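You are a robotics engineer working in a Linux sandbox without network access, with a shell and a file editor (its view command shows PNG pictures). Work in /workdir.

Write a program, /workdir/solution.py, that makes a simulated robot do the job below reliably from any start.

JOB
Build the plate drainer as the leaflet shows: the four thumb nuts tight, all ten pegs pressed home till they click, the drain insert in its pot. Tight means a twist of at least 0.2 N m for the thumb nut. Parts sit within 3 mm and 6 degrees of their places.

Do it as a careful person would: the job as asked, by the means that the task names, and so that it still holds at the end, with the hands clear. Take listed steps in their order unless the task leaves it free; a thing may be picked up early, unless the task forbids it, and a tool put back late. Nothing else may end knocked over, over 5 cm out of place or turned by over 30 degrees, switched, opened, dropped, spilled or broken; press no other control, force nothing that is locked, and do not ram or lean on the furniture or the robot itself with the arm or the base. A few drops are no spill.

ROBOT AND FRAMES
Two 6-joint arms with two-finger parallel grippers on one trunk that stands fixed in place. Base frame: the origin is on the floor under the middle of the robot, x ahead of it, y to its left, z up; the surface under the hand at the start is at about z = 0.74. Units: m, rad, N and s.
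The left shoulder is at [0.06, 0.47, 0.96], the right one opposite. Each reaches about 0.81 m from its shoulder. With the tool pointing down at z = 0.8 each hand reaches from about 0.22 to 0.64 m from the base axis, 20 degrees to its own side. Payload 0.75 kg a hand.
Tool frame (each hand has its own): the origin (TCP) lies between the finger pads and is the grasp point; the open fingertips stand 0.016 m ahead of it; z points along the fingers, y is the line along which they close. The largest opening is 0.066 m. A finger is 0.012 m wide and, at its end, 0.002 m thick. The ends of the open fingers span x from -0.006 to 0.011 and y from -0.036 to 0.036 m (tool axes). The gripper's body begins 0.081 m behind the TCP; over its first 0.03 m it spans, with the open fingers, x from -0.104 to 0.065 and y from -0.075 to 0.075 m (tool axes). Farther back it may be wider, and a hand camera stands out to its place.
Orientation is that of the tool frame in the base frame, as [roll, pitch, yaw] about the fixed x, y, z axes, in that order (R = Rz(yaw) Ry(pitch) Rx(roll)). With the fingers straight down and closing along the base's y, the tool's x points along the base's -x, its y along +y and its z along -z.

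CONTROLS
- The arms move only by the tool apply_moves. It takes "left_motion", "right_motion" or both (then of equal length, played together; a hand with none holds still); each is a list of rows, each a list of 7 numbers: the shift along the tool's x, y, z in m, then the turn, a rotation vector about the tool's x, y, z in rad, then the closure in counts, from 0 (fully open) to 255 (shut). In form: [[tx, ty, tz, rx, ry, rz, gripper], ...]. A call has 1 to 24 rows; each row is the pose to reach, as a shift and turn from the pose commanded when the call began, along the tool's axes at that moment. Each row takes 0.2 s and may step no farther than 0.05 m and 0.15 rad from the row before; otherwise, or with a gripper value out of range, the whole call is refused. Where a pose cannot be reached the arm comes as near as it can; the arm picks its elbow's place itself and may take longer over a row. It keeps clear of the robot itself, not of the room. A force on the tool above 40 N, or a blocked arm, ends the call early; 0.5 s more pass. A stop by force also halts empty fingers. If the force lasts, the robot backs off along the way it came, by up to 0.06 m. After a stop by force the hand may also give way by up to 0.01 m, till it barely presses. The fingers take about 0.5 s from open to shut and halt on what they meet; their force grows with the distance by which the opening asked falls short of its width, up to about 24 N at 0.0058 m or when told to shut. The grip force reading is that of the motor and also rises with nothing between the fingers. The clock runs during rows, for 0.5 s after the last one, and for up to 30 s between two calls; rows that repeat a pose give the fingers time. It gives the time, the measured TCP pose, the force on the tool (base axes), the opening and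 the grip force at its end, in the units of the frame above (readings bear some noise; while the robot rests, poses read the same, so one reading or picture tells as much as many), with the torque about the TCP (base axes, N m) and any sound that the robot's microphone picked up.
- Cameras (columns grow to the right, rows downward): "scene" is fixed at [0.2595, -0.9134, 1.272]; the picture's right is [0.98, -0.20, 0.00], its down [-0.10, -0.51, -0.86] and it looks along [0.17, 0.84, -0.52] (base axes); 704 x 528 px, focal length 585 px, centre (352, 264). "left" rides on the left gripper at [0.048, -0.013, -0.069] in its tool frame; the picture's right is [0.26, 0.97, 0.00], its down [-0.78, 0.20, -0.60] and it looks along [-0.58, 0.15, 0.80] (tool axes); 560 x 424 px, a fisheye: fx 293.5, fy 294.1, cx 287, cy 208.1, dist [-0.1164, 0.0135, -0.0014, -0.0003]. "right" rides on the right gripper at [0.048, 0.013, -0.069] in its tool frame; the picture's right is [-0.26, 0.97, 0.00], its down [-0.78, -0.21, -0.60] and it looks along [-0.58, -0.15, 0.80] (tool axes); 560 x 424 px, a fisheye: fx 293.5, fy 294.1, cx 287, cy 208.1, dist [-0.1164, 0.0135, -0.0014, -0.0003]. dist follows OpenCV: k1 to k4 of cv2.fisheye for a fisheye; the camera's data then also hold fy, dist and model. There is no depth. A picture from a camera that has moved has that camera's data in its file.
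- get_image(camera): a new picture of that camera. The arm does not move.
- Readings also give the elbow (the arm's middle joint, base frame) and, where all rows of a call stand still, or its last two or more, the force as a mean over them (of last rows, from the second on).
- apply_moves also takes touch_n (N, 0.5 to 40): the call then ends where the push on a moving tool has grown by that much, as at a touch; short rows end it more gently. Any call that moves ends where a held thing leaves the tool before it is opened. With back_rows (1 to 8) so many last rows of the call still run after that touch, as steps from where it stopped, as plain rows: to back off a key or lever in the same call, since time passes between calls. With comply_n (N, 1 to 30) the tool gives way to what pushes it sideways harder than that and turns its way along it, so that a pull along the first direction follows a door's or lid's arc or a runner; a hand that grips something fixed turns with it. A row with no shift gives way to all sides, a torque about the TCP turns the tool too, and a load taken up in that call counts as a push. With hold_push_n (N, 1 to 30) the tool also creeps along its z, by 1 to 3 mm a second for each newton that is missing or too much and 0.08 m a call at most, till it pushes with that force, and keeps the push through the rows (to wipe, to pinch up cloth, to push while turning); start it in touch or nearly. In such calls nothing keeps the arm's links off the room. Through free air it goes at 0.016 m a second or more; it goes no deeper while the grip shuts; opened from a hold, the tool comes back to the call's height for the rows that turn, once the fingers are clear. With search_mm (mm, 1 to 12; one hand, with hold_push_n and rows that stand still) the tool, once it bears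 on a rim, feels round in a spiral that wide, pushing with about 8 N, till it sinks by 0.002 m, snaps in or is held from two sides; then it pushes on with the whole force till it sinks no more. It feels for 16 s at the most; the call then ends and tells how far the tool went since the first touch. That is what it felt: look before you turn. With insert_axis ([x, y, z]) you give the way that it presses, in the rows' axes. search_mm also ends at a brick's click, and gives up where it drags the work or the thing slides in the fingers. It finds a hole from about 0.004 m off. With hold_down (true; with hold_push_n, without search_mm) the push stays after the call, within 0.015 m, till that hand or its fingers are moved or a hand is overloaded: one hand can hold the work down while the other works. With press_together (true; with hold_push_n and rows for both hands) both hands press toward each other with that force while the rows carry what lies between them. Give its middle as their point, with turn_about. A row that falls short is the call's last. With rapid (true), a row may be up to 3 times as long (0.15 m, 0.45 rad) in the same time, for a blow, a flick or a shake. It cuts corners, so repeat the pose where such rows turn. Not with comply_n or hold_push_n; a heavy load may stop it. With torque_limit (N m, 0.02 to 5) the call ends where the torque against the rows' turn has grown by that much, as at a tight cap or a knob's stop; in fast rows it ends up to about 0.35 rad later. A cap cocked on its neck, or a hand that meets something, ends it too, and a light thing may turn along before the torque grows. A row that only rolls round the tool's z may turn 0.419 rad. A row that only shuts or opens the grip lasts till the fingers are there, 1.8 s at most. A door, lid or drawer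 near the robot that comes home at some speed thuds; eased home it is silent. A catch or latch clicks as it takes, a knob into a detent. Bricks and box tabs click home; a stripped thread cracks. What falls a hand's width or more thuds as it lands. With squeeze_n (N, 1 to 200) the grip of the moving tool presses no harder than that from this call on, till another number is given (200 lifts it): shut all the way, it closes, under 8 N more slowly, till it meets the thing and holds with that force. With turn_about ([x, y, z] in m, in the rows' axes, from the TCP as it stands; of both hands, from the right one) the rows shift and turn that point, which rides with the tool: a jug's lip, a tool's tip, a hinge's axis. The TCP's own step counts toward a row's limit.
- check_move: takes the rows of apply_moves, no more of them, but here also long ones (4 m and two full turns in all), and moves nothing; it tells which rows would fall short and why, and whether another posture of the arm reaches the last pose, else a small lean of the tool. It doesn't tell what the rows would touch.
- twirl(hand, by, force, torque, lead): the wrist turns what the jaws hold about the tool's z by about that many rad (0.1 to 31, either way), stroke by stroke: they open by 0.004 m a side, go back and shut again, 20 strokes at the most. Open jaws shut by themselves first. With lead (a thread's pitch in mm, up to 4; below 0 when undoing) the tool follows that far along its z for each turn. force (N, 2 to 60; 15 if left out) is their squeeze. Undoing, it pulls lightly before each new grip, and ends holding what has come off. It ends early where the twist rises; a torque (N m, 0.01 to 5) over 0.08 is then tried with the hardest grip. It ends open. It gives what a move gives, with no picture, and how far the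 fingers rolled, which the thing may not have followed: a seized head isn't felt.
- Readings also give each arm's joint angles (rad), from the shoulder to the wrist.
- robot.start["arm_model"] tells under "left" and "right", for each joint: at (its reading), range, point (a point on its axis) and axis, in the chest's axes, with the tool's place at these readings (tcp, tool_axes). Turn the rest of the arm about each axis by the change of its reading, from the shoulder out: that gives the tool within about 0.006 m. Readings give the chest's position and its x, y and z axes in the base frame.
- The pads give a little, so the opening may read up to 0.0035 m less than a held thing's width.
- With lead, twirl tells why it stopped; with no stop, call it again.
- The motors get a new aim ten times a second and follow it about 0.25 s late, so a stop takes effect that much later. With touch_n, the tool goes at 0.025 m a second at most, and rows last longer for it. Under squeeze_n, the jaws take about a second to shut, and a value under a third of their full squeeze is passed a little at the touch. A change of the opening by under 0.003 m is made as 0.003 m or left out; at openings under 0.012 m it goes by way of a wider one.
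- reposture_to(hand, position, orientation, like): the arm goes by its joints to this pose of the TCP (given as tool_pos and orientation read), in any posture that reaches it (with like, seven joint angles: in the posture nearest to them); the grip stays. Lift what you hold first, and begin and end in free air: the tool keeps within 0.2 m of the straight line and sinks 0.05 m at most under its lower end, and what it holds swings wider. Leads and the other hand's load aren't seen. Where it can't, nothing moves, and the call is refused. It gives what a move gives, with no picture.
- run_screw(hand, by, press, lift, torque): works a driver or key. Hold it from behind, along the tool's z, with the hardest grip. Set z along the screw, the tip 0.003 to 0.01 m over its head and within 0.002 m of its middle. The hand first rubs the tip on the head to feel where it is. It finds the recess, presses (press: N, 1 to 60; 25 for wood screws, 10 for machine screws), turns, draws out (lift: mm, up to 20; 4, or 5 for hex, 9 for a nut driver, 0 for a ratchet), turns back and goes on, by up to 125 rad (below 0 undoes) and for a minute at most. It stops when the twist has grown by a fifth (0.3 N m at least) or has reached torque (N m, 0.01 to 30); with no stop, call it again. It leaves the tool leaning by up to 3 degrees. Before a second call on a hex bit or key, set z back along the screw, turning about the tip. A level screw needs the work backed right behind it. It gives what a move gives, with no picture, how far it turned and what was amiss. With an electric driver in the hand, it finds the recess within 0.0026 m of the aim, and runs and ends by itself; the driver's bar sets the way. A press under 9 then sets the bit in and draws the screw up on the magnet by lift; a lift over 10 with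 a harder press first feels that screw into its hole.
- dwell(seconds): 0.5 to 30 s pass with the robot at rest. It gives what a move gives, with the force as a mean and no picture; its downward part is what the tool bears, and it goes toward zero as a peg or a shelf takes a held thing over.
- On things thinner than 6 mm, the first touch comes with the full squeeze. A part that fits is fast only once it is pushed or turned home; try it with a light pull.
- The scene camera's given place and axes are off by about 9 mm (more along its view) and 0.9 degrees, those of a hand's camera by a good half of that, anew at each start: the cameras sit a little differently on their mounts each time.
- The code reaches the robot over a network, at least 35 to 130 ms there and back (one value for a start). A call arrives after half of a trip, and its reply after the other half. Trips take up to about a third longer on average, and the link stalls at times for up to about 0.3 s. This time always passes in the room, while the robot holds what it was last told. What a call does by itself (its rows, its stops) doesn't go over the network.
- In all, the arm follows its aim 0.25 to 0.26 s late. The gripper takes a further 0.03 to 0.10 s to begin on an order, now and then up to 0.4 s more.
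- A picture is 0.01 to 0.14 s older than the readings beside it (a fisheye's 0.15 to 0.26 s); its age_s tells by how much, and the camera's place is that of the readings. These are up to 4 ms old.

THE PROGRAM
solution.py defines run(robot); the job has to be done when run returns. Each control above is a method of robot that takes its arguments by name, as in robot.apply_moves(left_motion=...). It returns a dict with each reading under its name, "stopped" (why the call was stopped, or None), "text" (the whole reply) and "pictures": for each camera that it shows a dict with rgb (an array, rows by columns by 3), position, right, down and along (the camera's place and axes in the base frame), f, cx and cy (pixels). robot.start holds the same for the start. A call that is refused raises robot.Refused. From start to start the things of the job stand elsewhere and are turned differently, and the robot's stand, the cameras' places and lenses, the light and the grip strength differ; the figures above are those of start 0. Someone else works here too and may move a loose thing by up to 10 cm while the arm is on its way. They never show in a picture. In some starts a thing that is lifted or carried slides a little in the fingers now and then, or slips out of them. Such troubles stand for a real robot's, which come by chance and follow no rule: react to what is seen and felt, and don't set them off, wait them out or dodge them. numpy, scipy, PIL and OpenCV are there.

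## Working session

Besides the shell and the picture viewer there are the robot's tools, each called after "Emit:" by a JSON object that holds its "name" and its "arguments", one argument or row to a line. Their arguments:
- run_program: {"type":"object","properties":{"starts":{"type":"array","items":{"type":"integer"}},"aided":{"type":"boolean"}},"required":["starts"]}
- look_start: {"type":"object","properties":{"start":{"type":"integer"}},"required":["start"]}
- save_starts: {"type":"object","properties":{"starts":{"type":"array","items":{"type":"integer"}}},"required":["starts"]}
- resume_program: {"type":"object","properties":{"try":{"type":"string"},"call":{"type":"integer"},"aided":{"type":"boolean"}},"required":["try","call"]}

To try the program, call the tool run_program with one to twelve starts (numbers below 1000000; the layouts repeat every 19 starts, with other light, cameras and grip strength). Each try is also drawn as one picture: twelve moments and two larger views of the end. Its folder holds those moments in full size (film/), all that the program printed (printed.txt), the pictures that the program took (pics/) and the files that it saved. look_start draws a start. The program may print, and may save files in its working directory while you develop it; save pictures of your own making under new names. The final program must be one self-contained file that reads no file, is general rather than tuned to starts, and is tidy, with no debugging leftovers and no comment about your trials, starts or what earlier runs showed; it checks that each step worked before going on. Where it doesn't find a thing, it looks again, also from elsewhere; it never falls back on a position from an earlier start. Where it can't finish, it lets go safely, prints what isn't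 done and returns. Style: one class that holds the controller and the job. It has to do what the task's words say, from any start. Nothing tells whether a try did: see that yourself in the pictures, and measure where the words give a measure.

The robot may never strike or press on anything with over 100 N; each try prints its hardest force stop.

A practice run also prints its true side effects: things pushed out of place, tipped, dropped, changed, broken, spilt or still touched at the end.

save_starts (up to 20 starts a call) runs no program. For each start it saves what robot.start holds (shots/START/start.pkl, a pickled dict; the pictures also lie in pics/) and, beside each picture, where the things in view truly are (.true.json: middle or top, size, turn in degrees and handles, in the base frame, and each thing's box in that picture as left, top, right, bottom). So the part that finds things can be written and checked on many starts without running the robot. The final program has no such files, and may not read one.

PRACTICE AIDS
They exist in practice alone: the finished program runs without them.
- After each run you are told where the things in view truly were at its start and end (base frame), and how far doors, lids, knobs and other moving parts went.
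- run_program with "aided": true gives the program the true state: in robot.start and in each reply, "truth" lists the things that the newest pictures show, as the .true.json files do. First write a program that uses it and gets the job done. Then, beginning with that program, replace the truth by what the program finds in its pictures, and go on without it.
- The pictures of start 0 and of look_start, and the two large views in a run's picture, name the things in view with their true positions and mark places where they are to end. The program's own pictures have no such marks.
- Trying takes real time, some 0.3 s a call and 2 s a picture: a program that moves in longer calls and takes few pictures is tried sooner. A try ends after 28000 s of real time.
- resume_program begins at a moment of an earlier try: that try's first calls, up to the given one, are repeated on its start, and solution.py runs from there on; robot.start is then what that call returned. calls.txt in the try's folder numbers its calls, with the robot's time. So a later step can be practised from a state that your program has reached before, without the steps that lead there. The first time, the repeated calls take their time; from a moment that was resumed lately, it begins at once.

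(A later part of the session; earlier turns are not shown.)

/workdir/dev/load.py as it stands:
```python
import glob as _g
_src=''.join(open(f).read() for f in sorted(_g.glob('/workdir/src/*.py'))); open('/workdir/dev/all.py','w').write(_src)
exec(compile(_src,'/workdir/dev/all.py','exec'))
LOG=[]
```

View /workdir/runs/044_start39/film.png

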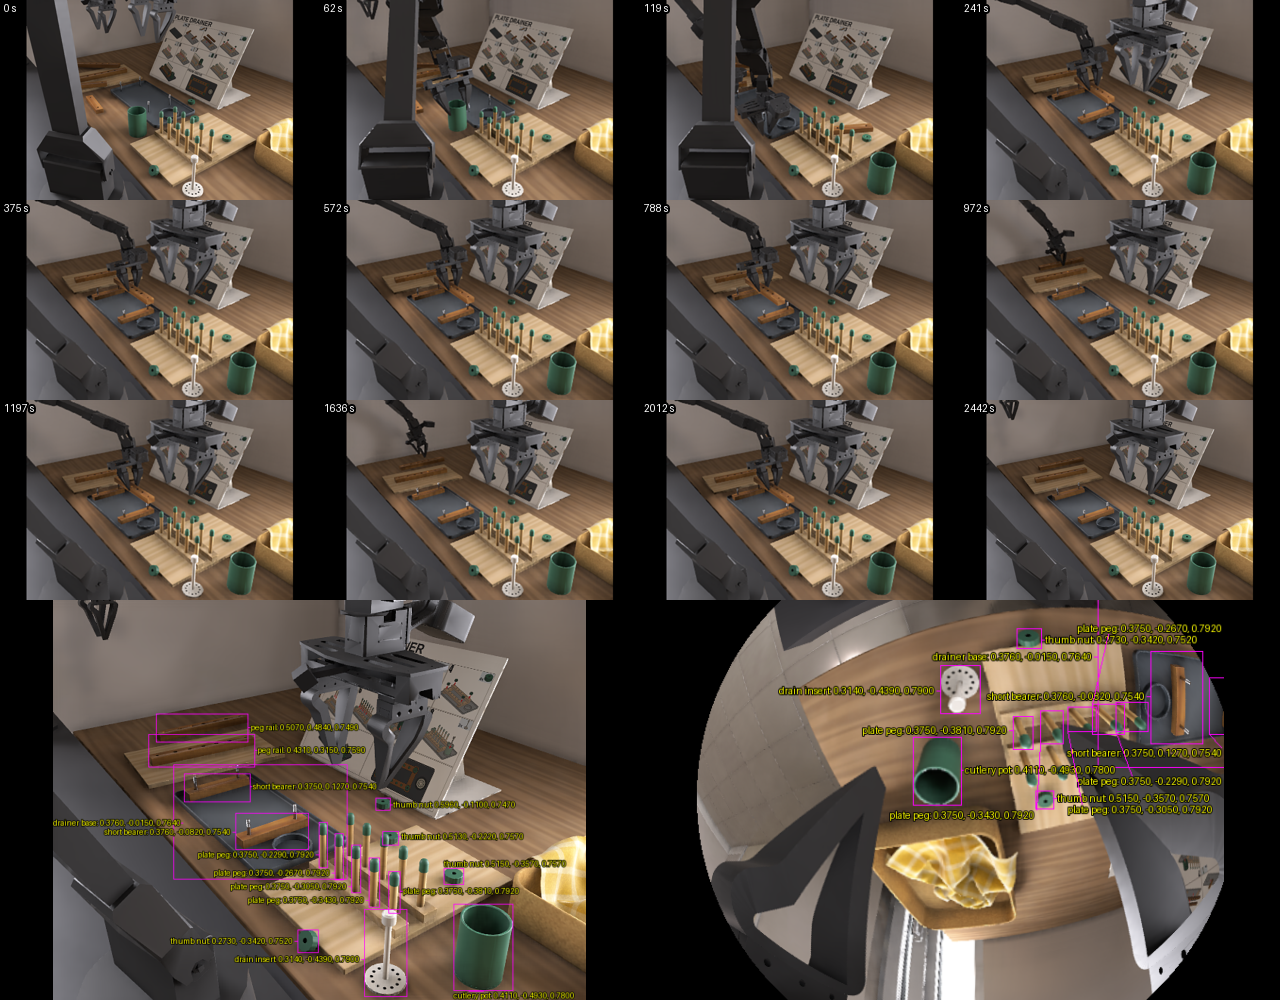

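```bash
cd /workdir && head -30 runs/044_start39/log.txt | cut -c1-220; dev/lg 044_start39 'install far rail' 70 200
```

```text
> prepare 
  #1 1.1 rep R0 (270.6,-151.4,1039.0) s0.469 q5=0.99 F[1, 0, 4] Tz-0.05 w65.9
  #2 2.7 rep L0 (271.8,148.3,1025.7) s0.470 q5=-0.99 F[5, -7, 2] Tz-0.01 w65.9
  #3 3.6 app L2 (270.4,150.1,1029.7) s0.468 q5=-0.99 F[5, -7, 3] Tz0.02 w65.9 R2 (270.5,-150.2,1030.8) s0.469 q5=0.99 F[1, 1, 4] Tz0.01 w65.9
  #6 5.3 app L5 (398.7,150.5,999.4) s0.524 q5=-0.75 F[-7, 8, -4] Tz0.03 w65.9 R5 (399.8,-150.7,998.6) s0.524 q5=0.75 F[-10, -7, -4] Tz0.01 w65.9
  #9 7.0 app L5 (500.3,149.9,920.4) s0.517 q5=-0.34 F[1, -1, 3] Tz0.03 w65.9 R5 (500.8,-150.1,919.1) s0.518 q5=0.34 F[1, 1, 3] Tz0.05 w65.9
  #12 9.5 app L9 (421.2,149.9,900.4) s0.431 q5=0.94 F[8, -6, -1] Tz0.04 w65.9 R9 (421.3,-149.9,901.7) s0.431 q5=-0.95 F[8, 6, -1] Tz-0.04 w65.9
  #15 12.2 app L10 (420.0,190.7,929.5) s0.493 q5=1.90 F[-9, 6, 0] Tz-0.05 w65.9 R10 (420.2,-190.5,928.3) s0.494 q5=-1.90 F[-4, -4, 0] Tz0.06 w65.9
  #18 15.1 app L11 (420.4,359.6,970.3) s0.413 q5=1.06 F[8, -2, 0] Tz-0.02 w65.9 R11 (420.1,-359.2,971.0) s0.412 q5=-1.06 F[9, 2, 2] Tz-0.01 w65.9
  #21 17.9 app L11 (559.1,400.4,999.6) s0.527 q5=-0.16 F[-7, -1, -2] Tz0.00 w65.9 R11 (559.3,-399.9,999.0) s0.526 q5=0.16 F[-12, -2, -5] Tz-0.01 w65.9
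  #24 20.4 app L9 (558.4,300.0,979.5) s0.571 q5=-1.37 F[-14, 6, -3] Tz0.03 w65.9 R9 (559.1,-300.3,978.4) s0.571 q5=1.38 F[-13, -5, -5] Tz-0.04 w65.9
  #27 22.3 app L6 (470.2,149.7,930.5) s0.524 q5=-1.90 F[11, -7, 0] Tz0.05 w65.9 R6 (469.4,-149.9,932.9) s0.524 q5=1.90 F[13, 7, 1] Tz-0.04 w65.9
  #30 24.6 app L8 (470.4,169.5,931.5) s0.443 q5=-2.72 F[9, -5, 0] Tz-0.01 w65.9 R8 (470.4,-169.3,932.1) s0.443 q5=2.70 F[10, 6, 0] Tz0.01 w65.9
  #33 28.5 app L16 (359.2,300.6,929.8) s0.383 q5=-0.87 F[7, -3, -2] Tz-0.02 w65.9 R16 (360.1,-299.8,931.2) s0.385 q5=0.87 F[7, 4, -1] Tz0.06 w65.9
  #36 30.3 app L6 (419.7,420.6,1019.6) s0.447 q5=-0.14 F[-8, 2, -4] Tz-0.02 w65.9 R6 (419.4,-419.7,1017.5) s0.445 q5=0.14 F[-9, 0, -4] Tz-0.01 w65.9
  #39 32.2 app L5 (279.3,399.7,1029.6) s0.355 q5=-0.31 F[7, -2, 2] Tz0.01 w65.9 R5 (279.6,-400.3,1030.6) s0.355 q5=0.30 F[8, 1, 3] Tz0.00 w65.9
  #42 40.9 dwe
< prepare None
CHECKPOINT 42 t 41 wall 101
> bring_base 
  > restage pot@(340.5,-158.9,779.1) l0
    > pick pot@(340.5,-158.9,779.1) l0 right a-0.52 r0.0 o66 c0.6
      > travel right (340.5,-162.3,851.1)l29
        #43 56.7 app R19 (339.4,-164.3,849.5) s0.497 q5=2.58 F[-3, -3, 2] Tz0.04 w65.9
           e(-1.2,-1.9,-1.6) 222002
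      < travel True
      look #44
      - sight_loose pot@(340.5,-158.9,779.1) l0 = None [1 fits s0.86 n219 d(0.1,0.5,-0.1) r(0.2,-1.9,1.0)]
      #45 57.9 app R3 (340.2,-162.9,838.1) s0.497 q5=2.59 F[-2, -3, 2] Tz-0.03 w65.9
         e(-0.4,-1.1,-0.9) 121102
> install far rail
> pick rail@(475.1,458.3,755.9) l3 left a-0.26 r0.0 o46 c0.6
#122 182.5 L20 (472.6,460.4,808.3) s0.453 q-2.48 F[7,0,-5] Tz-0.01 w65.9
#123 183.8 L4 (471.9,461.3,808.8) s0.453 q-2.48 F[6,-1,-3] Tz-0.02 w65.9 e(-2.0,1.2,-0.8) 202220
- sight_loose rail@(475.1,458.3,755.9) l3 = None [1 fits s0.91 n213 d(0.1,-1.0,0.6) r(-23.4,18.7,3.4)]
#125 185.1 L3 (473.8,459.7,797.9) s0.456 q-2.46 F[-8,1,2] Tz0.02 w45.8 e(-0.5,0.3,-0.2) 220002
#126 186.4 L4 (473.4,459.5,768.0) s0.455 q-2.46 F[2,0,2] Tz-0.05 w45.8 e(-0.9,0.1,-0.1) 122100
#127 187.7 L1 (471.8,459.6,767.7) s0.454 q-2.46 F[-5,1,0] Tz0.00 w27.5
#128 189.2 L5 (471.0,459.7,791.1) s0.456 q-2.45 F[-1,-1,-6] Tz-0.01 w27.5 e(-0.8,0.1,-1.5) 100022
> fit_in left far rail
> start left far rail
#129 193.9 L20 (480.1,204.4,830.3) s0.500 q-0.59 F[-7,5,1] Tz-0.00 w27.5
#130 197.8 L17 (390.6,20.5,830.2) s0.523 q0.76 F[-6,8,1] Tz-0.02 w27.5 e(-0.4,1.4,-2.0) 020002
> line_up left far rail (426.0,19.3,782.2)l14 None
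#131 199.2 L4 (389.8,20.8,816.6) s0.522 q0.77 F[-1,2,3] Tz0.04 w27.5 e(-1.3,1.6,-2.6) 122002
- sight_held left False = True [1 fits s0.83 n212 d(-1.3,-0.1,-0.5) r(6.6,0.8,-2.6)]
- sight_base  = (382.8,-15.6,740.5)l0 [1 fits s0.88 n88 d(1.6,-0.1,0.5) r(-0.8,-0.5,-0.0)]
- aim far rail = (427.6,22.7,771.4)l0 [1 fits s0.88 n88 d(1.6,-0.1,0.5) r(-0.8,-0.5,-0.0)]
#133 200.9 L5 (427.0,22.1,814.4) s0.543 q0.82 F[-9,9,0] Tz0.02 w27.5 e(-0.7,1.7,-1.4) 220122
> enter left far rail (427.7,20.4,781.9)l14 0 0
#134 201.8 L2 (428.6,19.4,815.0) s0.543 q0.82 F[4,-4,-1] Tz-0.01 w27.5
#135 203.2 L4 (427.8,20.5,809.1) s0.543 q0.82 F[-2,1,8] Tz0.02 w27.5
#136 204.4 L3 (428.8,19.1,815.0) s0.543 q0.82 F[8,-9,-4] Tz0.02 w27.5
> line_up left far rail (427.7,20.4,781.9)l14 (427.8,20.5,809.1)l14
#137 206.4 L7 (392.5,21.1,817.0) s0.521 q0.78 F[9,-10,-3] Tz0.07 w27.5 e(-0.2,0.9,-1.9) 002100
- sight_held left False = True [1 fits s0.83 n212 d(-0.0,0.0,0.0) r(1.2,-0.7,0.1)]
- sight_base  = (381.7,-16.5,740.0)l0 [1 fits s0.91 n83 d(-1.1,-0.9,0.0) r(-1.0,-0.0,-0.1)]
- aim far rail = (426.5,21.7,771.0)l0 [1 fits s0.91 n83 d(-1.1,-0.9,0.0) r(-1.0,-0.0,-0.1)]
#139 208.1 L5 (426.2,21.4,812.7) s0.543 q0.81 F[-9,9,0] Tz-0.04 w27.5 e(-0.4,1.9,-2.7) 220222
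> enter left far rail (426.6,19.5,781.4)l14 0 0
#140 209.0 L2 (428.5,18.6,813.1) s0.543 q0.82 F[4,-3,1] Tz0.00 w27.5
#141 210.0 L2 (428.4,18.6,813.1) s0.543 q0.82 F[4,-4,-2] Tz-0.04 w27.5
#142 210.9 L2 (428.3,18.5,813.0) s0.543 q0.82 F[4,-4,-2] Tz0.00 w27.5
#143 211.9 L2 (428.3,18.5,813.0) s0.543 q0.82 F[4,-3,-1] Tz-0.02 w27.5
#144 212.9 L2 (428.2,18.5,813.0) s0.543 q0.82 F[3,-4,0] Tz-0.05 w27.5
#145 214.2 L4 (427.8,19.3,809.1) s0.543 q0.81 F[-7,6,7] Tz0.04 w27.5
#146 215.4 L3 (428.7,18.2,815.2) s0.543 q0.81 F[8,-9,-4] Tz0.00 w27.5
> line_up left far rail (426.6,19.5,781.4)l14 (427.8,19.3,809.1)l14
#147 217.3 L7 (391.0,19.5,816.5) s0.521 q0.77 F[8,-10,-4] Tz0.06 w27.5 e(-0.6,0.2,-1.9) 002100
- sight_held left False = True [1 fits s0.82 n212 d(-0.1,0.0,0.0) r(1.5,-0.0,0.6)]
- sight_base  = (382.0,-16.9,740.0)l0 [1 fits s0.91 n84 d(0.3,-0.4,-0.0) r(-1.5,-0.0,6.8)]
- aim far rail = (426.6,21.6,770.9)l0 [1 fits s0.91 n84 d(0.3,-0.4,-0.0) r(-1.5,-0.0,6.8)]
#149 219.0 L5 (425.7,20.1,813.4) s0.543 q0.80 F[-8,9,0] Tz0.00 w27.5 e(-1.0,0.6,-1.9) 220122
> enter left far rail (426.6,19.5,781.4)l14 -0.0007 0
#150 219.9 L2 (428.6,18.4,813.7) s0.543 q0.80 F[4,-3,-1] Tz-0.07 w27.5
#151 220.9 L2 (427.2,18.7,813.8) s0.543 q0.81 F[-2,1,-2] Tz0.01 w27.5
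#152 221.9 L2 (427.2,18.8,813.7) s0.543 q0.80 F[5,-4,-1] Tz-0.01 w27.5
#153 223.2 L4 (426.6,20.2,809.2) s0.542 q0.80 F[-2,2,8] Tz0.05 w27.5
#154 224.4 L3 (427.6,18.9,815.8) s0.542 q0.80 F[9,-9,-4] Tz-0.01 w27.5
> line_up left far rail (426.6,19.5,781.4)l14 (426.6,20.2,809.2)l14
#155 226.3 L7 (391.2,18.9,816.8) s0.521 q0.76 F[8,-9,-4] Tz0.04 w27.5 e(-0.4,-0.2,-1.6) 002000
- sight_held left False = True [1 fits s0.82 n212 d(0.0,0.0,-0.0) r(-3.0,-4.7,1.1)]
- sight_base  = (382.1,-17.0,739.7)l0 [1 fits s0.91 n83 d(0.1,-0.1,-0.3) r(0.1,0.2,-6.4)]
- aim far rail = (426.9,21.2,770.7)l0 [1 fits s0.91 n83 d(0.1,-0.1,-0.3) r(0.1,0.2,-6.4)]
#157 228.0 L5 (426.5,20.6,812.5) s0.544 q0.81 F[-9,10,0] Tz0.03 w27.5 e(-0.5,1.7,-2.6) 220122
> enter left far rail (427.0,18.9,781.1)l14 0.0007 0
#158 228.9 L2 (427.2,17.8,813.1) s0.544 q0.80 F[-1,1,-1] Tz-0.02 w27.5
#159 229.9 L2 (428.2,17.3,813.0) s0.544 q0.80 F[2,-1,-1] Tz-0.04 w27.5
#160 231.2 L4 (427.7,17.6,809.0) s0.544 q0.80 F[-6,6,9] Tz0.03 w27.5
#161 232.4 L3 (428.7,16.9,814.8) s0.544 q0.81 F[8,-8,-5] Tz-0.03 w27.5
> line_up left far rail (427.0,18.9,781.1)l14 (427.7,17.6,809.0)l14
#162 234.3 L7 (392.4,19.7,816.5) s0.523 q0.77 F[8,-11,-4] Tz0.08 w27.5 e(0.4,0.9,-1.7) 002100
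- sight_held left False = True [1 fits s0.82 n213 d(-0.0,-0.0,-0.0) r(-0.5,3.6,0.4)]
- sight_base  = (382.9,-16.6,740.3)l0 [1 fits s0.91 n85 d(0.8,0.4,0.3) r(-0.5,0.0,-0.0)]
- aim far rail = (427.7,21.6,771.3)l0 [1 fits s0.91 n85 d(0.8,0.4,0.3) r(-0.5,0.0,-0.0)]
#164 236.0 L5 (427.2,20.9,813.4) s0.544 q0.81 F[-9,9,0] Tz0.02 w27.5 e(-0.6,1.5,-2.3) 220022
> enter left far rail (427.8,19.4,781.7)l14 0 0.0007
#165 236.9 L2 (429.5,19.6,813.5) s0.545 q0.81 F[-3,4,-1] Tz-0.03 w27.5
#166 238.0 L2 (429.1,19.1,813.7) s0.545 q0.81 F[-2,1,-2] Tz0.03 w27.5
#167 238.9 L2 (430.1,17.9,814.1) s0.545 q0.81 F[3,-5,0] Tz-0.04 w27.5
```

```bash
cd /workdir && cat dev/harness.py dev/ov.py dev/t14.py
```

```text
# ======== development harness (not part of the final file)
import os, pickle, zlib, time, traceback
LOG = []
np.set_printoptions(precision=4, suppress=True, linewidth=220)
OUT = open("log.txt", "w", buffering=1)
S = Record(n=0, t=0.0, depth=0, looks=[], truth=None, job=None, calls=[], moves=[], t0=time.time())
def say(*a): OUT.write("  " * S.depth + " ".join(map(str, a)) + "\n")
def mm(v): return "(" + ",".join("%.1f" % (1000 * x) for x in v) + ")"
def brief(a):
    if isinstance(a, Record):
        if hasattr(a, "side"): return a.name
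        if hasattr(a, "depth"): return a.name
        if hasattr(a, "kind"): return "%s@%s l%d" % (a.kind, mm(a.pose[:3, 3]), np.degrees(lean(a.pose)))
        if hasattr(a, "grip"): return "%s a%.2f r%.1f o%.0f c%.1f" % (a.arm.name, a.grip.family[1], a.grip.family[0], a.grip.opening * 1000, a.cost)
        return "."
    if isinstance(a, np.ndarray): return mm(a[:3, 3]) + "l%d" % np.degrees(lean(a)) if a.shape == (4, 4) else str(a) if a.size < 7 else "."
    if isinstance(a, (list, dict, tuple)): return "."
    if isinstance(a, float): return "%.4g" % a
    return str(a)
class Proxy:
    def __init__(s, robot): s._r = robot; s.start = robot.start; s.Refused = robot.Refused
    def __getattr__(s, name):
        def call(**kw):
            try: r = getattr(s._r, name)(**kw)
            except s.Refused as e:
                say("REFUSED", name, e); raise
            S.n += 1
            if "truth" in r: S.truth = r["truth"]
            if "time_s" in r and name != "get_image":
                S.t = r["time_s"]; hs = [h for h in ("left", "right") if h + "_motion" in kw or kw.get("hand") == h]
                o = "#%d %.1f %s" % (S.n, S.t, name[:3])
                for h in hs:
                    arm = S.job.arms[h == "right"]; P = frame(r[h + "_tool_pos"], Rotation.from_euler("xyz", r[h + "_orientation"]).as_matrix())
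                    q, st = backward(inverse(arm.shoulder) @ P); T = arm.root @ forward(q[0] + arm.offsets)[0]
                    o += " %s%s %s s%.3f q5=%.2f F%s Tz%.2f w%.1f" % (h[0].upper(), len(kw.get(h + "_motion", [])), mm(T[:3, 3]), st[0], q[0][5], np.round(r[h + "_wrist_force"]).astype(int).tolist(), np.dot(r[h + "_ft_torque"], P[:3, 2]), 1000 * r[h + "_grip_width"])
                if r.get("stopped"): o += " STOP " + str(r["stopped"])[:150]
                if "short by" in r["text"]: o += " SHORT " + r["text"][max(r["text"].find("short by") - 40, 0):][:160].replace("\n", " ")
                if r.get("heard"): o += " HEARD " + str(r["heard"])
                say(o); S.calls.append((S.n, name, kw, {k: v for k, v in r.items() if k not in ("pictures", "truth")}))
            return r
        return call
_fit = fit
def fit(parts, pose, views, *a, **k):
    r = _fit(parts, pose, views, *a, **k)
    if S.looks and len(views) == 1 and views[0].rgb is S.rgb:
        kind = next((k for k, v in SHAPES.items() if v is parts), None)
        S.looks[-1]["fits"].append(dict(kind=kind, guess=pose, pose=r.pose, score=r.score, count=r.count, camera=views[0].camera, scores=r.scores))
    return r
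S.rgb = None
def dump():
    pickle.dump(dict(looks=S.looks, calls=S.calls, moves=S.moves), open("looks.pkl", "wb"))
class Dev(DrainerJob):
    def picture(s, arm):
        v = DrainerJob.picture(s, arm); S.rgb = v.rgb
        S.looks.append(dict(n=S.n, arm=arm.name, lens=v.lens, given=v.given, reading=v.reading, width=v.width, truth=S.truth, fits=[]))
        return v
    def look(s, arm):
        v = DrainerJob.look(s, arm)
        S.looks[-1].update(camera=v.camera, mount=arm.mount, pose=arm.pose, held=arm.held and (arm.held.kind, arm.in_hand), things=[(t.kind, t.pose, t.seat and t.seat.name, t is arm.held) for t in s.things])
        say("look #%d" % S.n); return v
    def move(s, arm, goals, **k):
        q0 = arm.joints; r = DrainerJob.move(s, arm, goals, **k); e = gap(goals[-1], arm.pose)
        S.moves.append(dict(n=S.n, arm=arm.name, q0=q0, q=arm.joints, aim=backward(inverse(arm.shoulder) @ arm.command)[0][0], want=backward(inverse(arm.root) @ goals[-1])[0][0] - arm.offsets, way=arm.way, k=k, e=e, done=r, held=arm.held and arm.held.kind))
        say("   e" + mm(e[:3]), "".join(map(str, arm.way))); return r
    def checkpoint(s):
        os.makedirs("ck", exist_ok=True)
        open("ck/%d.pkl" % S.n, "wb").write(zlib.compress(pickle.dumps({k: v for k, v in vars(s).items() if k != "robot" and not callable(v)}), 1)); dump()
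        say("CHECKPOINT", S.n, "t %.0f wall %.0f" % (S.t, time.time() - S.t0))
def traced(name, short):
    inner = getattr(Dev, name)
    def outer(s, *a, **k):
        head = name + " " + " ".join(x for x in map(brief, a) if x != ".")
        if name == "install" or (name == "bring_base" and not getattr(S, "brought", 0) and not setattr(S, "brought", 1)) or (name in CFG.get("ck", ())): s.checkpoint()
        if name == "install" and (CFG.get("stop") and CFG["stop"] in a[0].name): raise LookupError("dev stop")
        if name == "install" and any(x in a[0].name for x in CFG.get("skip", ())): return
        if not short: say(">", head)
        f0 = len(S.looks[-1]["fits"]) if S.looks else 0; l0 = len(S.looks)
        S.depth += 1
        err = None
        try: r = inner(s, *a, **k)
        except InterruptedError as e: err = e; r = "ASTRAY"
        finally: S.depth -= 1
        if short:
            fits = S.looks[-1]["fits"][f0:] if len(S.looks) == l0 and l0 else []
            best = max(fits, key=lambda f: f["score"], default=None)
            say("-", head, "=", brief(r), "" if not best else "[%d fits s%.2f n%d d%s r%s]" % (len(fits), best["score"], best["count"], mm(gap(fits[0]["guess"], best["pose"])[:3]), mm(gap(fits[0]["guess"], best["pose"])[3:])))
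        else: say("<", name, brief(r))
        if err: raise err
        return r
    setattr(Dev, name, outer)
for n in "bring_base install pick put_down restage set_aside drag find_base fit_in enter lodge sink screw tighten press check line_up find_again search let_go prepare wiggle travel swivel make_room start retire".split():
    if hasattr(Dev, n): traced(n, False)
for n in "sight_base sight_loose sight_held aim standing".split():
    if hasattr(Dev, n): traced(n, True)
def run(robot):
    p = Proxy(robot)
    if CFG.get("resume"):
        job = Dev.__new__(Dev); vars(job).update(pickle.loads(zlib.decompress(open(CFG["resume"], "rb").read()))); job.robot = p
        S.n = int(os.path.basename(CFG["resume"])[:-4]); job.prepare = lambda: None
        if CFG.get("nodrag"): job.bring_base = lambda: None
        if not hasattr(job, "place"): job.place = job.work_place()
    else: job = Dev(p)
    S.job = job
    try:
        if CFG.get("script"): exec(open(CFG["script"]).read(), {**globals(), "job": job})
        else: job.run()
    except Exception:
        say(traceback.format_exc()); print(traceback.format_exc()[-700:])
    dump(); print("calls %d sim %.0f wall %.0f" % (S.n, S.t, time.time() - S.t0))
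"""./py dev/ov.py RUN n n n ... : overlays of the fits made in these looks -> v/s.png"""
import sys,glob,os,pickle
sys.path.insert(0,'/workdir/dev')
exec(open('/workdir/dev/load.py').read())
from sheet import sheet
np.set_printoptions(precision=2,suppress=True,linewidth=200)
_c={}
def rundata(run):
    if run not in _c:
        run=os.path.basename(glob.glob(f'/workdir/runs/{run}*')[0]) if not os.path.isdir(f'/workdir/runs/{run}') else run
        D=pickle.load(open(f'/workdir/runs/{run}/looks.pkl','rb'))
        fs=sorted([f for f in glob.glob(f'/workdir/runs/{run}/pics/*.png') if not os.path.basename(f).startswith('000')],key=lambda f:int(os.path.basename(f).split('_')[0]))
        for L,f in zip(D['looks'][::-1],fs[::-1]): L['file']=f
        D['by']={L['n']:L for L in D['looks']}; _c[run]=D
    return _c[run]
def view_of(L):
    rgb=cv2.GaussianBlur(cv2.imread(L['file'])[...,::-1].astype(np.float32),(0,0),.7); lens=L['lens']
    rows,columns=np.indices(rgb.shape[:2]); inside=np.hypot(columns-lens['cx'],rows-lens['cy'])<.945*lens['f']
    blank=np.where(np.pad(inside[2:-2,2:-2],2),-9,9).astype(np.float32); v=Record(lens=lens,rgb=rgb,blank=blank,width=L['width'],given=L['given'],reading=L['reading'])
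    if 'camera' in L:
        v.camera=L['camera']; v.hand=blank.copy()
        for p in finger_shape(v.width): paint(v.hand,lens,inverse(L['mount']),p,9,3)
        v.cover=v.hand; v.things=[Record(kind=k,pose=p,seat=s,held=h) for k,p,s,h in L['things']]
    return v
def canvas(v,z=2,g=.7): return cv2.resize((255*(v.rgb/255)**g).astype(np.uint8),None,fx=z,fy=z,interpolation=cv2.INTER_CUBIC)
def drawfit(v,parts,pose,im,z=2):
    for s,sl,w,idx,pl in edge_profiles(v,parts,pose,4):
        o,c=best_edges(s,np.zeros(len(s)),1.5); m=c*np.exp(-.5*(o/1.2)**2)
        for u,k in zip(pl[:,4],m):
            x,y=np.round((u+.5)*z-.5).astype(int); im[max(y,0):y+2,max(x,0):x+2]=(0,255,0) if k>.5 else (255,255,0) if k>.2 else (255,0,0)
    return im
def overlay(L,z=2):
    v=view_of(L); im=canvas(v,z); best={}
    for f in L['fits']:
        if f['kind'] and (f['kind'] not in best or f['score']>best[f['kind']]['score'] or True) :
            key=(f['kind'],f['camera'] is L.get('mount') or np.allclose(f['camera'],L.get('mount',0)))
            if key not in best or f['score']>best[key]['score']: best[key]=f
    for (kind,own),f in best.items():
        w=Record(**vars(v)); w.camera=f['camera']
        if not own: cover_up(w,[t for t in v.things if t.kind!='board' and not (t.kind==kind and size(t.pose[:3,3]-f['guess'][:3,3])<.012)])
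        drawfit(w,SHAPES[kind],f['pose'],im,z)
    cv2.putText(im,'#%d '%L['n']+' '.join('%s %.2f'%(k[0],f['score']) for k,f in best.items()),(4,14*z),0,.45*z,(255,255,0),z//2+1)
    return im
if __name__=='__main__':
    import argparse; a=argparse.ArgumentParser(); a.add_argument('items',nargs='*'); a.add_argument('-c',type=int,default=2); a.add_argument('-s',type=float,default=.7); a.add_argument('-z',type=int,default=2); a.add_argument('--crop',type=lambda s:tuple(map(int,s.split(','))))
    a=a.parse_args(); ims=[]
    for it in a.items:
        if it.isdigit() and '_' not in it: 
            im=overlay(D['by'][int(it)],a.z)
            if a.crop: x0,y0,x1,y1=[c*a.z for c in a.crop]; im=im[y0:y1,x0:x1]
            ims.append(im)
        else: D=rundata(it)
    sheet(ims,'/workdir/v/s.png',a.c,a.s)
exec(open('/workdir/dev/rp.py').read())
import zlib
np.set_printoptions(precision=4,suppress=True,linewidth=200)
def job_at(run,ck):
    j=Rep(Record(start=None)); vars(j).update(pickle.loads(zlib.decompress(open(f'/workdir/runs/{run}/ck/{ck}.pkl','rb').read()))); return j
def at_look(j,L):
    v=view_of(L); seats_={s.name:s for s in seats()}
    j.things=[Record(kind=k,pose=p,seat=seats_.get(s)) for k,p,s,h in L['things']]; j.base=j.things[0]
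    arm=j.arms[L['arm']=='right']; v.arm=arm; arm.pose=L['pose']
    for a in j.arms: a.held=None
    if L['held']: arm.held=[t for t,x in zip(j.things,L['things']) if x[3]][0]; arm.in_hand=L['held'][1]
    return arm,v
if __name__=='__main__':
    D=rundata('039_start42'); j=job_at('039_start42',263)
    V=[at_look(j,D['by'][n])[1] for n in (283,285,287)]; t0=time.time()
    print('edge nut',[(t.pose[:3,3],np.degrees(lean(t.pose))) for t in discover('nut',1,V,j.things,j.ground,.56)],time.time()-t0)
    D=rundata('039_start38'); j=job_at('039_start38',848); seat=seats()[-1]
    for L in D['looks']:
        if L['n']>848 and 'things' in L:
            arm,v=at_look(j,L); ins=j.of_kind('insert')
            if arm.held and size(arm.held.pose[:2,3]-(j.base.pose@seat.pose)[:2,3])<.02:
                g=arm.in_hand; s=j.sight_held(arm,v); r=fit(SHAPES['insert'],arm.in_hand,[Record(lens=v.lens,rgb=v.rgb,cover=v.hand,camera=arm.mount)],[.001]*3+[.01]*3,(4,))
                print(L['n'],'held',s,'%.2f'%r.score,r.scores,gap(g,arm.in_hand)*1000)
            elif ins and size(ins[0].pose[:2,3]-(j.base.pose@seat.pose)[:2,3])<.01:
                j.look=lambda a:v; j.move=lambda *a,**k:None
                try: print(L['n'],'standing',j.standing(arm,ins[0],seat))
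                except InterruptedError: print(L['n'],'standing ASTRAY')
```

```bash
cd /workdir && ./py dev/ov.py 044_start39 132 138 -c 2 -s 0.8 -z 2
```

```text
(no output)
```

View /workdir/v/s.png

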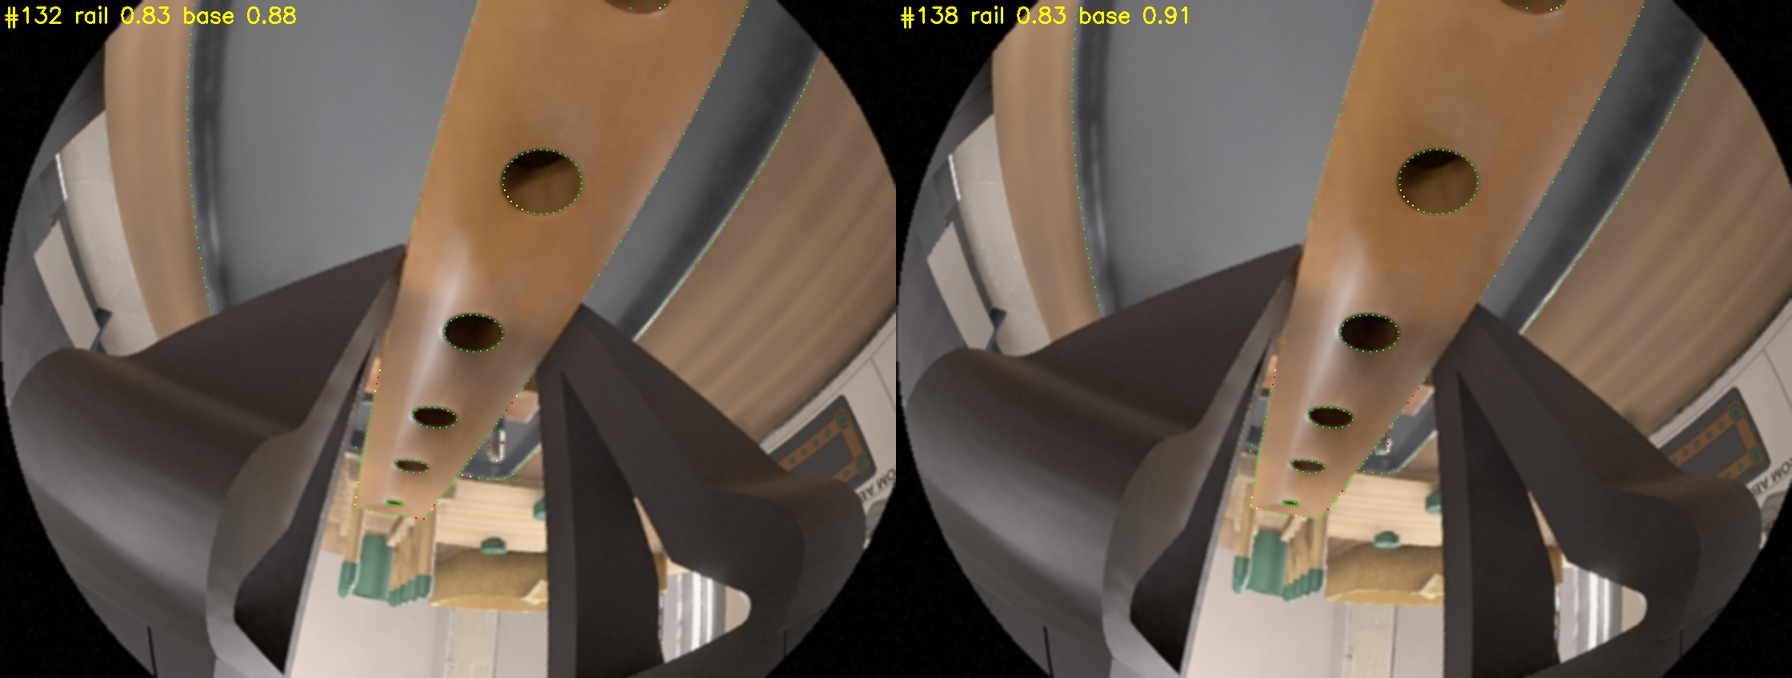

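```bash
cd /workdir && dev/lg 044_start43 'install far right nut' 125 175 | tail -75
```

```text
#209 323.1 R16 (425.1,-101.6,797.7) s0.519 q2.84 F[4,3,2] Tz-0.08 w24.0
#210 324.8 R1 (425.8,-101.6,797.8) s0.519 q2.85 F[4,4,-1] Tz0.03 w46.0
#211 328.5 R16 (425.5,-101.3,798.0) s0.519 q-2.85 F[2,2,-1] Tz-0.01 w46.0
- sight_base  = (382.8,-33.9,739.3)l0 [1 fits s0.76 n212 d(0.3,-0.7,-0.7) r(0.8,-1.8,0.2)]
- aim far right nut = (426.4,-100.8,786.4)l0 [1 fits s0.76 n212 d(0.3,-0.7,-0.7) r(0.8,-1.8,0.2)]
- standing right nut@(426.2,-100.5,790.7) l0 far right nut = 0.003711 
#213 329.6 R2 (424.3,-100.7,798.2) s0.518 q-2.85 F[-2,-2,2] Tz-0.02 w46.0 e(0.1,0.3,1.1) 121221
#214 330.9 R1 (424.4,-100.9,798.1) s0.518 q-2.85 F[5,6,0] Tz-0.03 w25.3
#215 334.6 R16 (423.8,-101.9,797.0) s0.518 q2.85 F[-5,-6,0] Tz0.01 w24.0
#216 335.4 R1 (423.6,-101.5,797.1) s0.518 q2.85 F[0,0,0] Tz0.00 w46.0
#217 339.2 R16 (423.4,-101.8,797.2) s0.518 q-2.84 F[-2,-3,-1] Tz0.06 w46.0
- sight_base  = (381.6,-34.2,739.3)l0 [1 fits s0.76 n208 d(-1.2,-0.3,-0.7) r(0.9,-1.8,-8.5)]
- aim far right nut = (424.7,-101.4,786.4)l0 [1 fits s0.76 n208 d(-1.2,-0.3,-0.7) r(0.9,-1.8,-8.5)]
- standing right nut@(426.5,-101.1,790.1) l0 far right nut = 0.003006 
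#219 340.2 R2 (422.3,-102.0,795.9) s0.517 q-2.84 F[10,9,-3] Tz0.00 w46.0 e(-0.3,-0.3,-0.9) 202102
#220 341.5 R1 (422.4,-102.1,796.0) s0.517 q-2.84 F[5,5,0] Tz0.03 w25.4
#221 345.6 R16 (422.9,-103.3,795.7) s0.517 q2.84 F[4,2,-1] Tz-0.09 w25.3
#222 346.4 R1 (423.1,-103.5,795.7) s0.517 q2.85 F[2,2,0] Tz0.03 w46.3
#223 350.2 R16 (423.0,-103.3,795.9) s0.517 q-2.85 F[-3,-2,-1] Tz0.03 w46.3
- sight_base  = (381.7,-34.7,739.7)l0 [1 fits s0.76 n214 d(0.1,-0.5,-0.3) r(0.8,-1.3,-2.8)]
- aim far right nut = (424.6,-102.1,786.7)l0 [1 fits s0.76 n214 d(0.1,-0.5,-0.3) r(0.8,-1.3,-2.8)]
- standing right nut@(425.0,-101.9,789.4) l0 far right nut = 0.001475 
#225 351.2 R2 (422.0,-102.4,796.1) s0.517 q-2.85 F[0,0,-5] Tz0.02 w46.3 e(-0.3,0.1,-1.1) 201111
#226 352.0 R1 (422.1,-102.4,796.3) s0.517 q-2.85 F[2,2,0] Tz-0.00 w25.8
#227 357.1 R23 (421.7,-102.4,796.1) s0.517 q0.15 F[-2,-2,0] Tz-0.08 w25.8
#228 361.9 R21 (421.3,-104.6,795.5) s0.516 q2.86 F[-2,-1,1] Tz-0.01 w25.8
#229 363.1 R1 (421.8,-103.9,795.7) s0.516 q2.85 F[3,3,-1] Tz-0.01 w45.8
#230 366.9 R16 (415.3,-99.9,795.5) s0.516 q-2.83 F[0,6,4] Tz0.15 w45.3
- sight_base  = None [3 fits s0.33 n173 d(68.3,-32.5,-0.5) r(1.8,-1.2,90.2)]
- aim far right nut = None [3 fits s0.33 n173 d(68.3,-32.5,-0.5) r(1.8,-1.2,90.2)]
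#232 369.0 R5 (415.7,-100.3,825.4) s0.518 q-2.82 F[0,0,-5] Tz-0.01 w45.8 e(0.4,-0.4,-0.1) 100121
- sight_base  = None [3 fits s0.30 n209 d(70.5,-35.7,0.2) r(-0.4,0.5,92.8)]
- aim far right nut = None [3 fits s0.30 n209 d(70.5,-35.7,0.2) r(-0.4,0.5,92.8)]
#234 370.9 R5 (415.6,-100.7,854.7) s0.523 q-2.82 F[1,0,-5] Tz0.00 w45.8 e(-0.1,-0.4,-0.6) 100121
- standing right nut@(424.6,-102.7,788.2) l0 far right nut = ASTRAY 
> search nut [ 0.4246 -0.1027  0.7882]
#235 375.5 R20 (421.3,-101.0,878.7) s0.509 q-0.55 F[8,7,-3] Tz0.01 w65.8
#236 380.1 R20 (424.9,-103.2,900.8) s0.496 q1.48 F[8,9,-2] Tz-0.01 w65.8 e(0.3,-0.5,0.8) 002102
#238 384.4 R18 (425.4,-101.6,900.7) s0.498 q-0.02 F[0,0,2] Tz0.10 w65.8 e(0.8,1.1,0.7) 220120
#240 388.6 R18 (424.8,-102.9,900.9) s0.496 q-1.52 F[6,6,-3] Tz0.05 w65.8 e(0.2,-0.2,0.9) 102110
- sight_base  = None 
> pick nut@(449.8,-128.2,787.1) l0 right a0.00 r0.0 o44 c0.0
#242 394.3 R18 (450.1,-129.3,842.1) s0.523 q-0.06 F[2,2,4] Tz0.03 w65.8 e(0.3,-1.1,0.4) 022102
- sight_loose nut@(449.8,-128.2,787.1) l0 = None [1 fits s0.80 n87 d(-0.3,-0.2,0.8) r(1.2,-1.3,-1.7)]
#244 395.6 R3 (449.4,-129.2,829.9) s0.521 q-0.07 F[0,0,4] Tz-0.04 w43.8 e(-0.1,-0.8,-0.5) 222101
#245 396.9 R4 (449.2,-129.4,801.2) s0.517 q-0.07 F[1,1,3] Tz0.00 w43.8 e(-0.4,-1.0,0.7) 122101
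#246 398.2 R1 (448.6,-129.0,800.8) s0.517 q-0.07 F[0,0,0] Tz0.03 w25.0
#247 399.8 R5 (445.6,-130.3,813.5) s0.519 q-0.07 F[3,4,-12] Tz0.05 w24.3 e(-3.0,-1.3,-12.4) 100121
> fit_in right far right nut
> start right far right nut
#248 401.8 R7 (423.7,-108.5,820.1) s0.521 q0.02 F[1,0,-12] Tz-0.05 w24.3 e(-0.2,-5.7,-11.8) 200122
> line_up right far right nut (423.9,-102.8,799.9)l0 None
#249 402.9 R3 (425.3,-106.2,817.8) s0.520 q0.02 F[8,5,-5] Tz0.01 w24.2 e(1.4,-3.5,-1.1) 202201
- sight_held right False = True [1 fits s0.74 n97 d(-1.3,-0.2,0.9) r(1.8,17.0,1.4)]
- sight_base  = None [2 fits s0.14 n145 d(3.6,-7.8,0.1) r(-0.1,0.1,13.2)]
- aim far right nut = None [2 fits s0.14 n145 d(3.6,-7.8,0.1) r(-0.1,0.1,13.2)]
#251 404.6 R4 (423.7,-106.4,821.4) s0.522 q0.02 F[1,-1,-12] Tz-0.01 w24.2 e(-0.1,-3.6,-9.5) 200201
- sight_held right False = True [1 fits s0.72 n97 d(-0.0,-0.1,0.2) r(1.0,7.5,0.6)]
- sight_base  = None [2 fits s0.12 n161 d(2.2,-8.8,0.1) r(0.1,-0.0,5.7)]
- aim far right nut = None [2 fits s0.12 n161 d(2.2,-8.8,0.1) r(0.1,-0.0,5.7)]
#253 406.5 R5 (422.0,-106.7,830.2) s0.523 q0.02 F[12,11,-9] Tz-0.03 w24.3 e(-1.9,-3.9,-12.7) 202201
- sight_held right False = True [1 fits s0.71 n98 d(0.0,-0.1,0.5) r(2.3,9.6,0.9)]
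- sight_base  = None [2 fits s0.04 n176 d(-0.1,-3.6,0.0) r(-0.0,-0.0,0.2)]
- aim far right nut = None [2 fits s0.04 n176 d(-0.1,-3.6,0.0) r(-0.0,-0.0,0.2)]
> set_aside right
> put_down right (524.0,-188.0,747.0)l0 (524.0,-188.0,747.0)l0
#255 409.5 R10 (514.6,-169.4,802.2) s0.534 q0.17 F[-13,4,18] Tz0.01 w23.9 e(-6.7,19.3,15.8) 022102
- sight_held right = True [1 fits s0.65 n95 d(0.5,0.3,0.0) r(-2.1,23.4,-0.4)]
#257 411.6 R7 (516.7,-168.5,798.2) s0.533 q0.17 F[-1,-2,4] Tz0.00 w24.0 STOP stopped in row 7 (right hand): the force on the tool passed its limit at 40 N (the readings are fr
#258 412.9 R1 (517.0,-168.2,799.4) s0.533 q0.17 F[5,2,-3] Tz0.01 w42.0
#259 413.6 rep R0 (517.2,-167.9,799.8) s0.533 q0.17 F[-2,-1,-1] Tz-0.04 w41.9
#260 415.4 R6 (516.8,-168.4,844.2) s0.537 q0.17 F[0,0,-6] Tz0.02 w42.0 e(0.5,0.4,-0.5) 100121
- sight_loose nut@(519.2,-167.1,747.0) l0 = ASTRAY [1 fits s0.10 n69 d(0.1,0.0,0.0) r(-0.1,0.1,-0.7)]
> search nut [ 0.5192 -0.1671  0.747 ]
#262 419.5 R17 (520.0,-166.9,899.7) s0.528 q1.48 F[12,7,0] Tz-0.00 w66.0 e(0.8,0.2,-0.3) 202002
```

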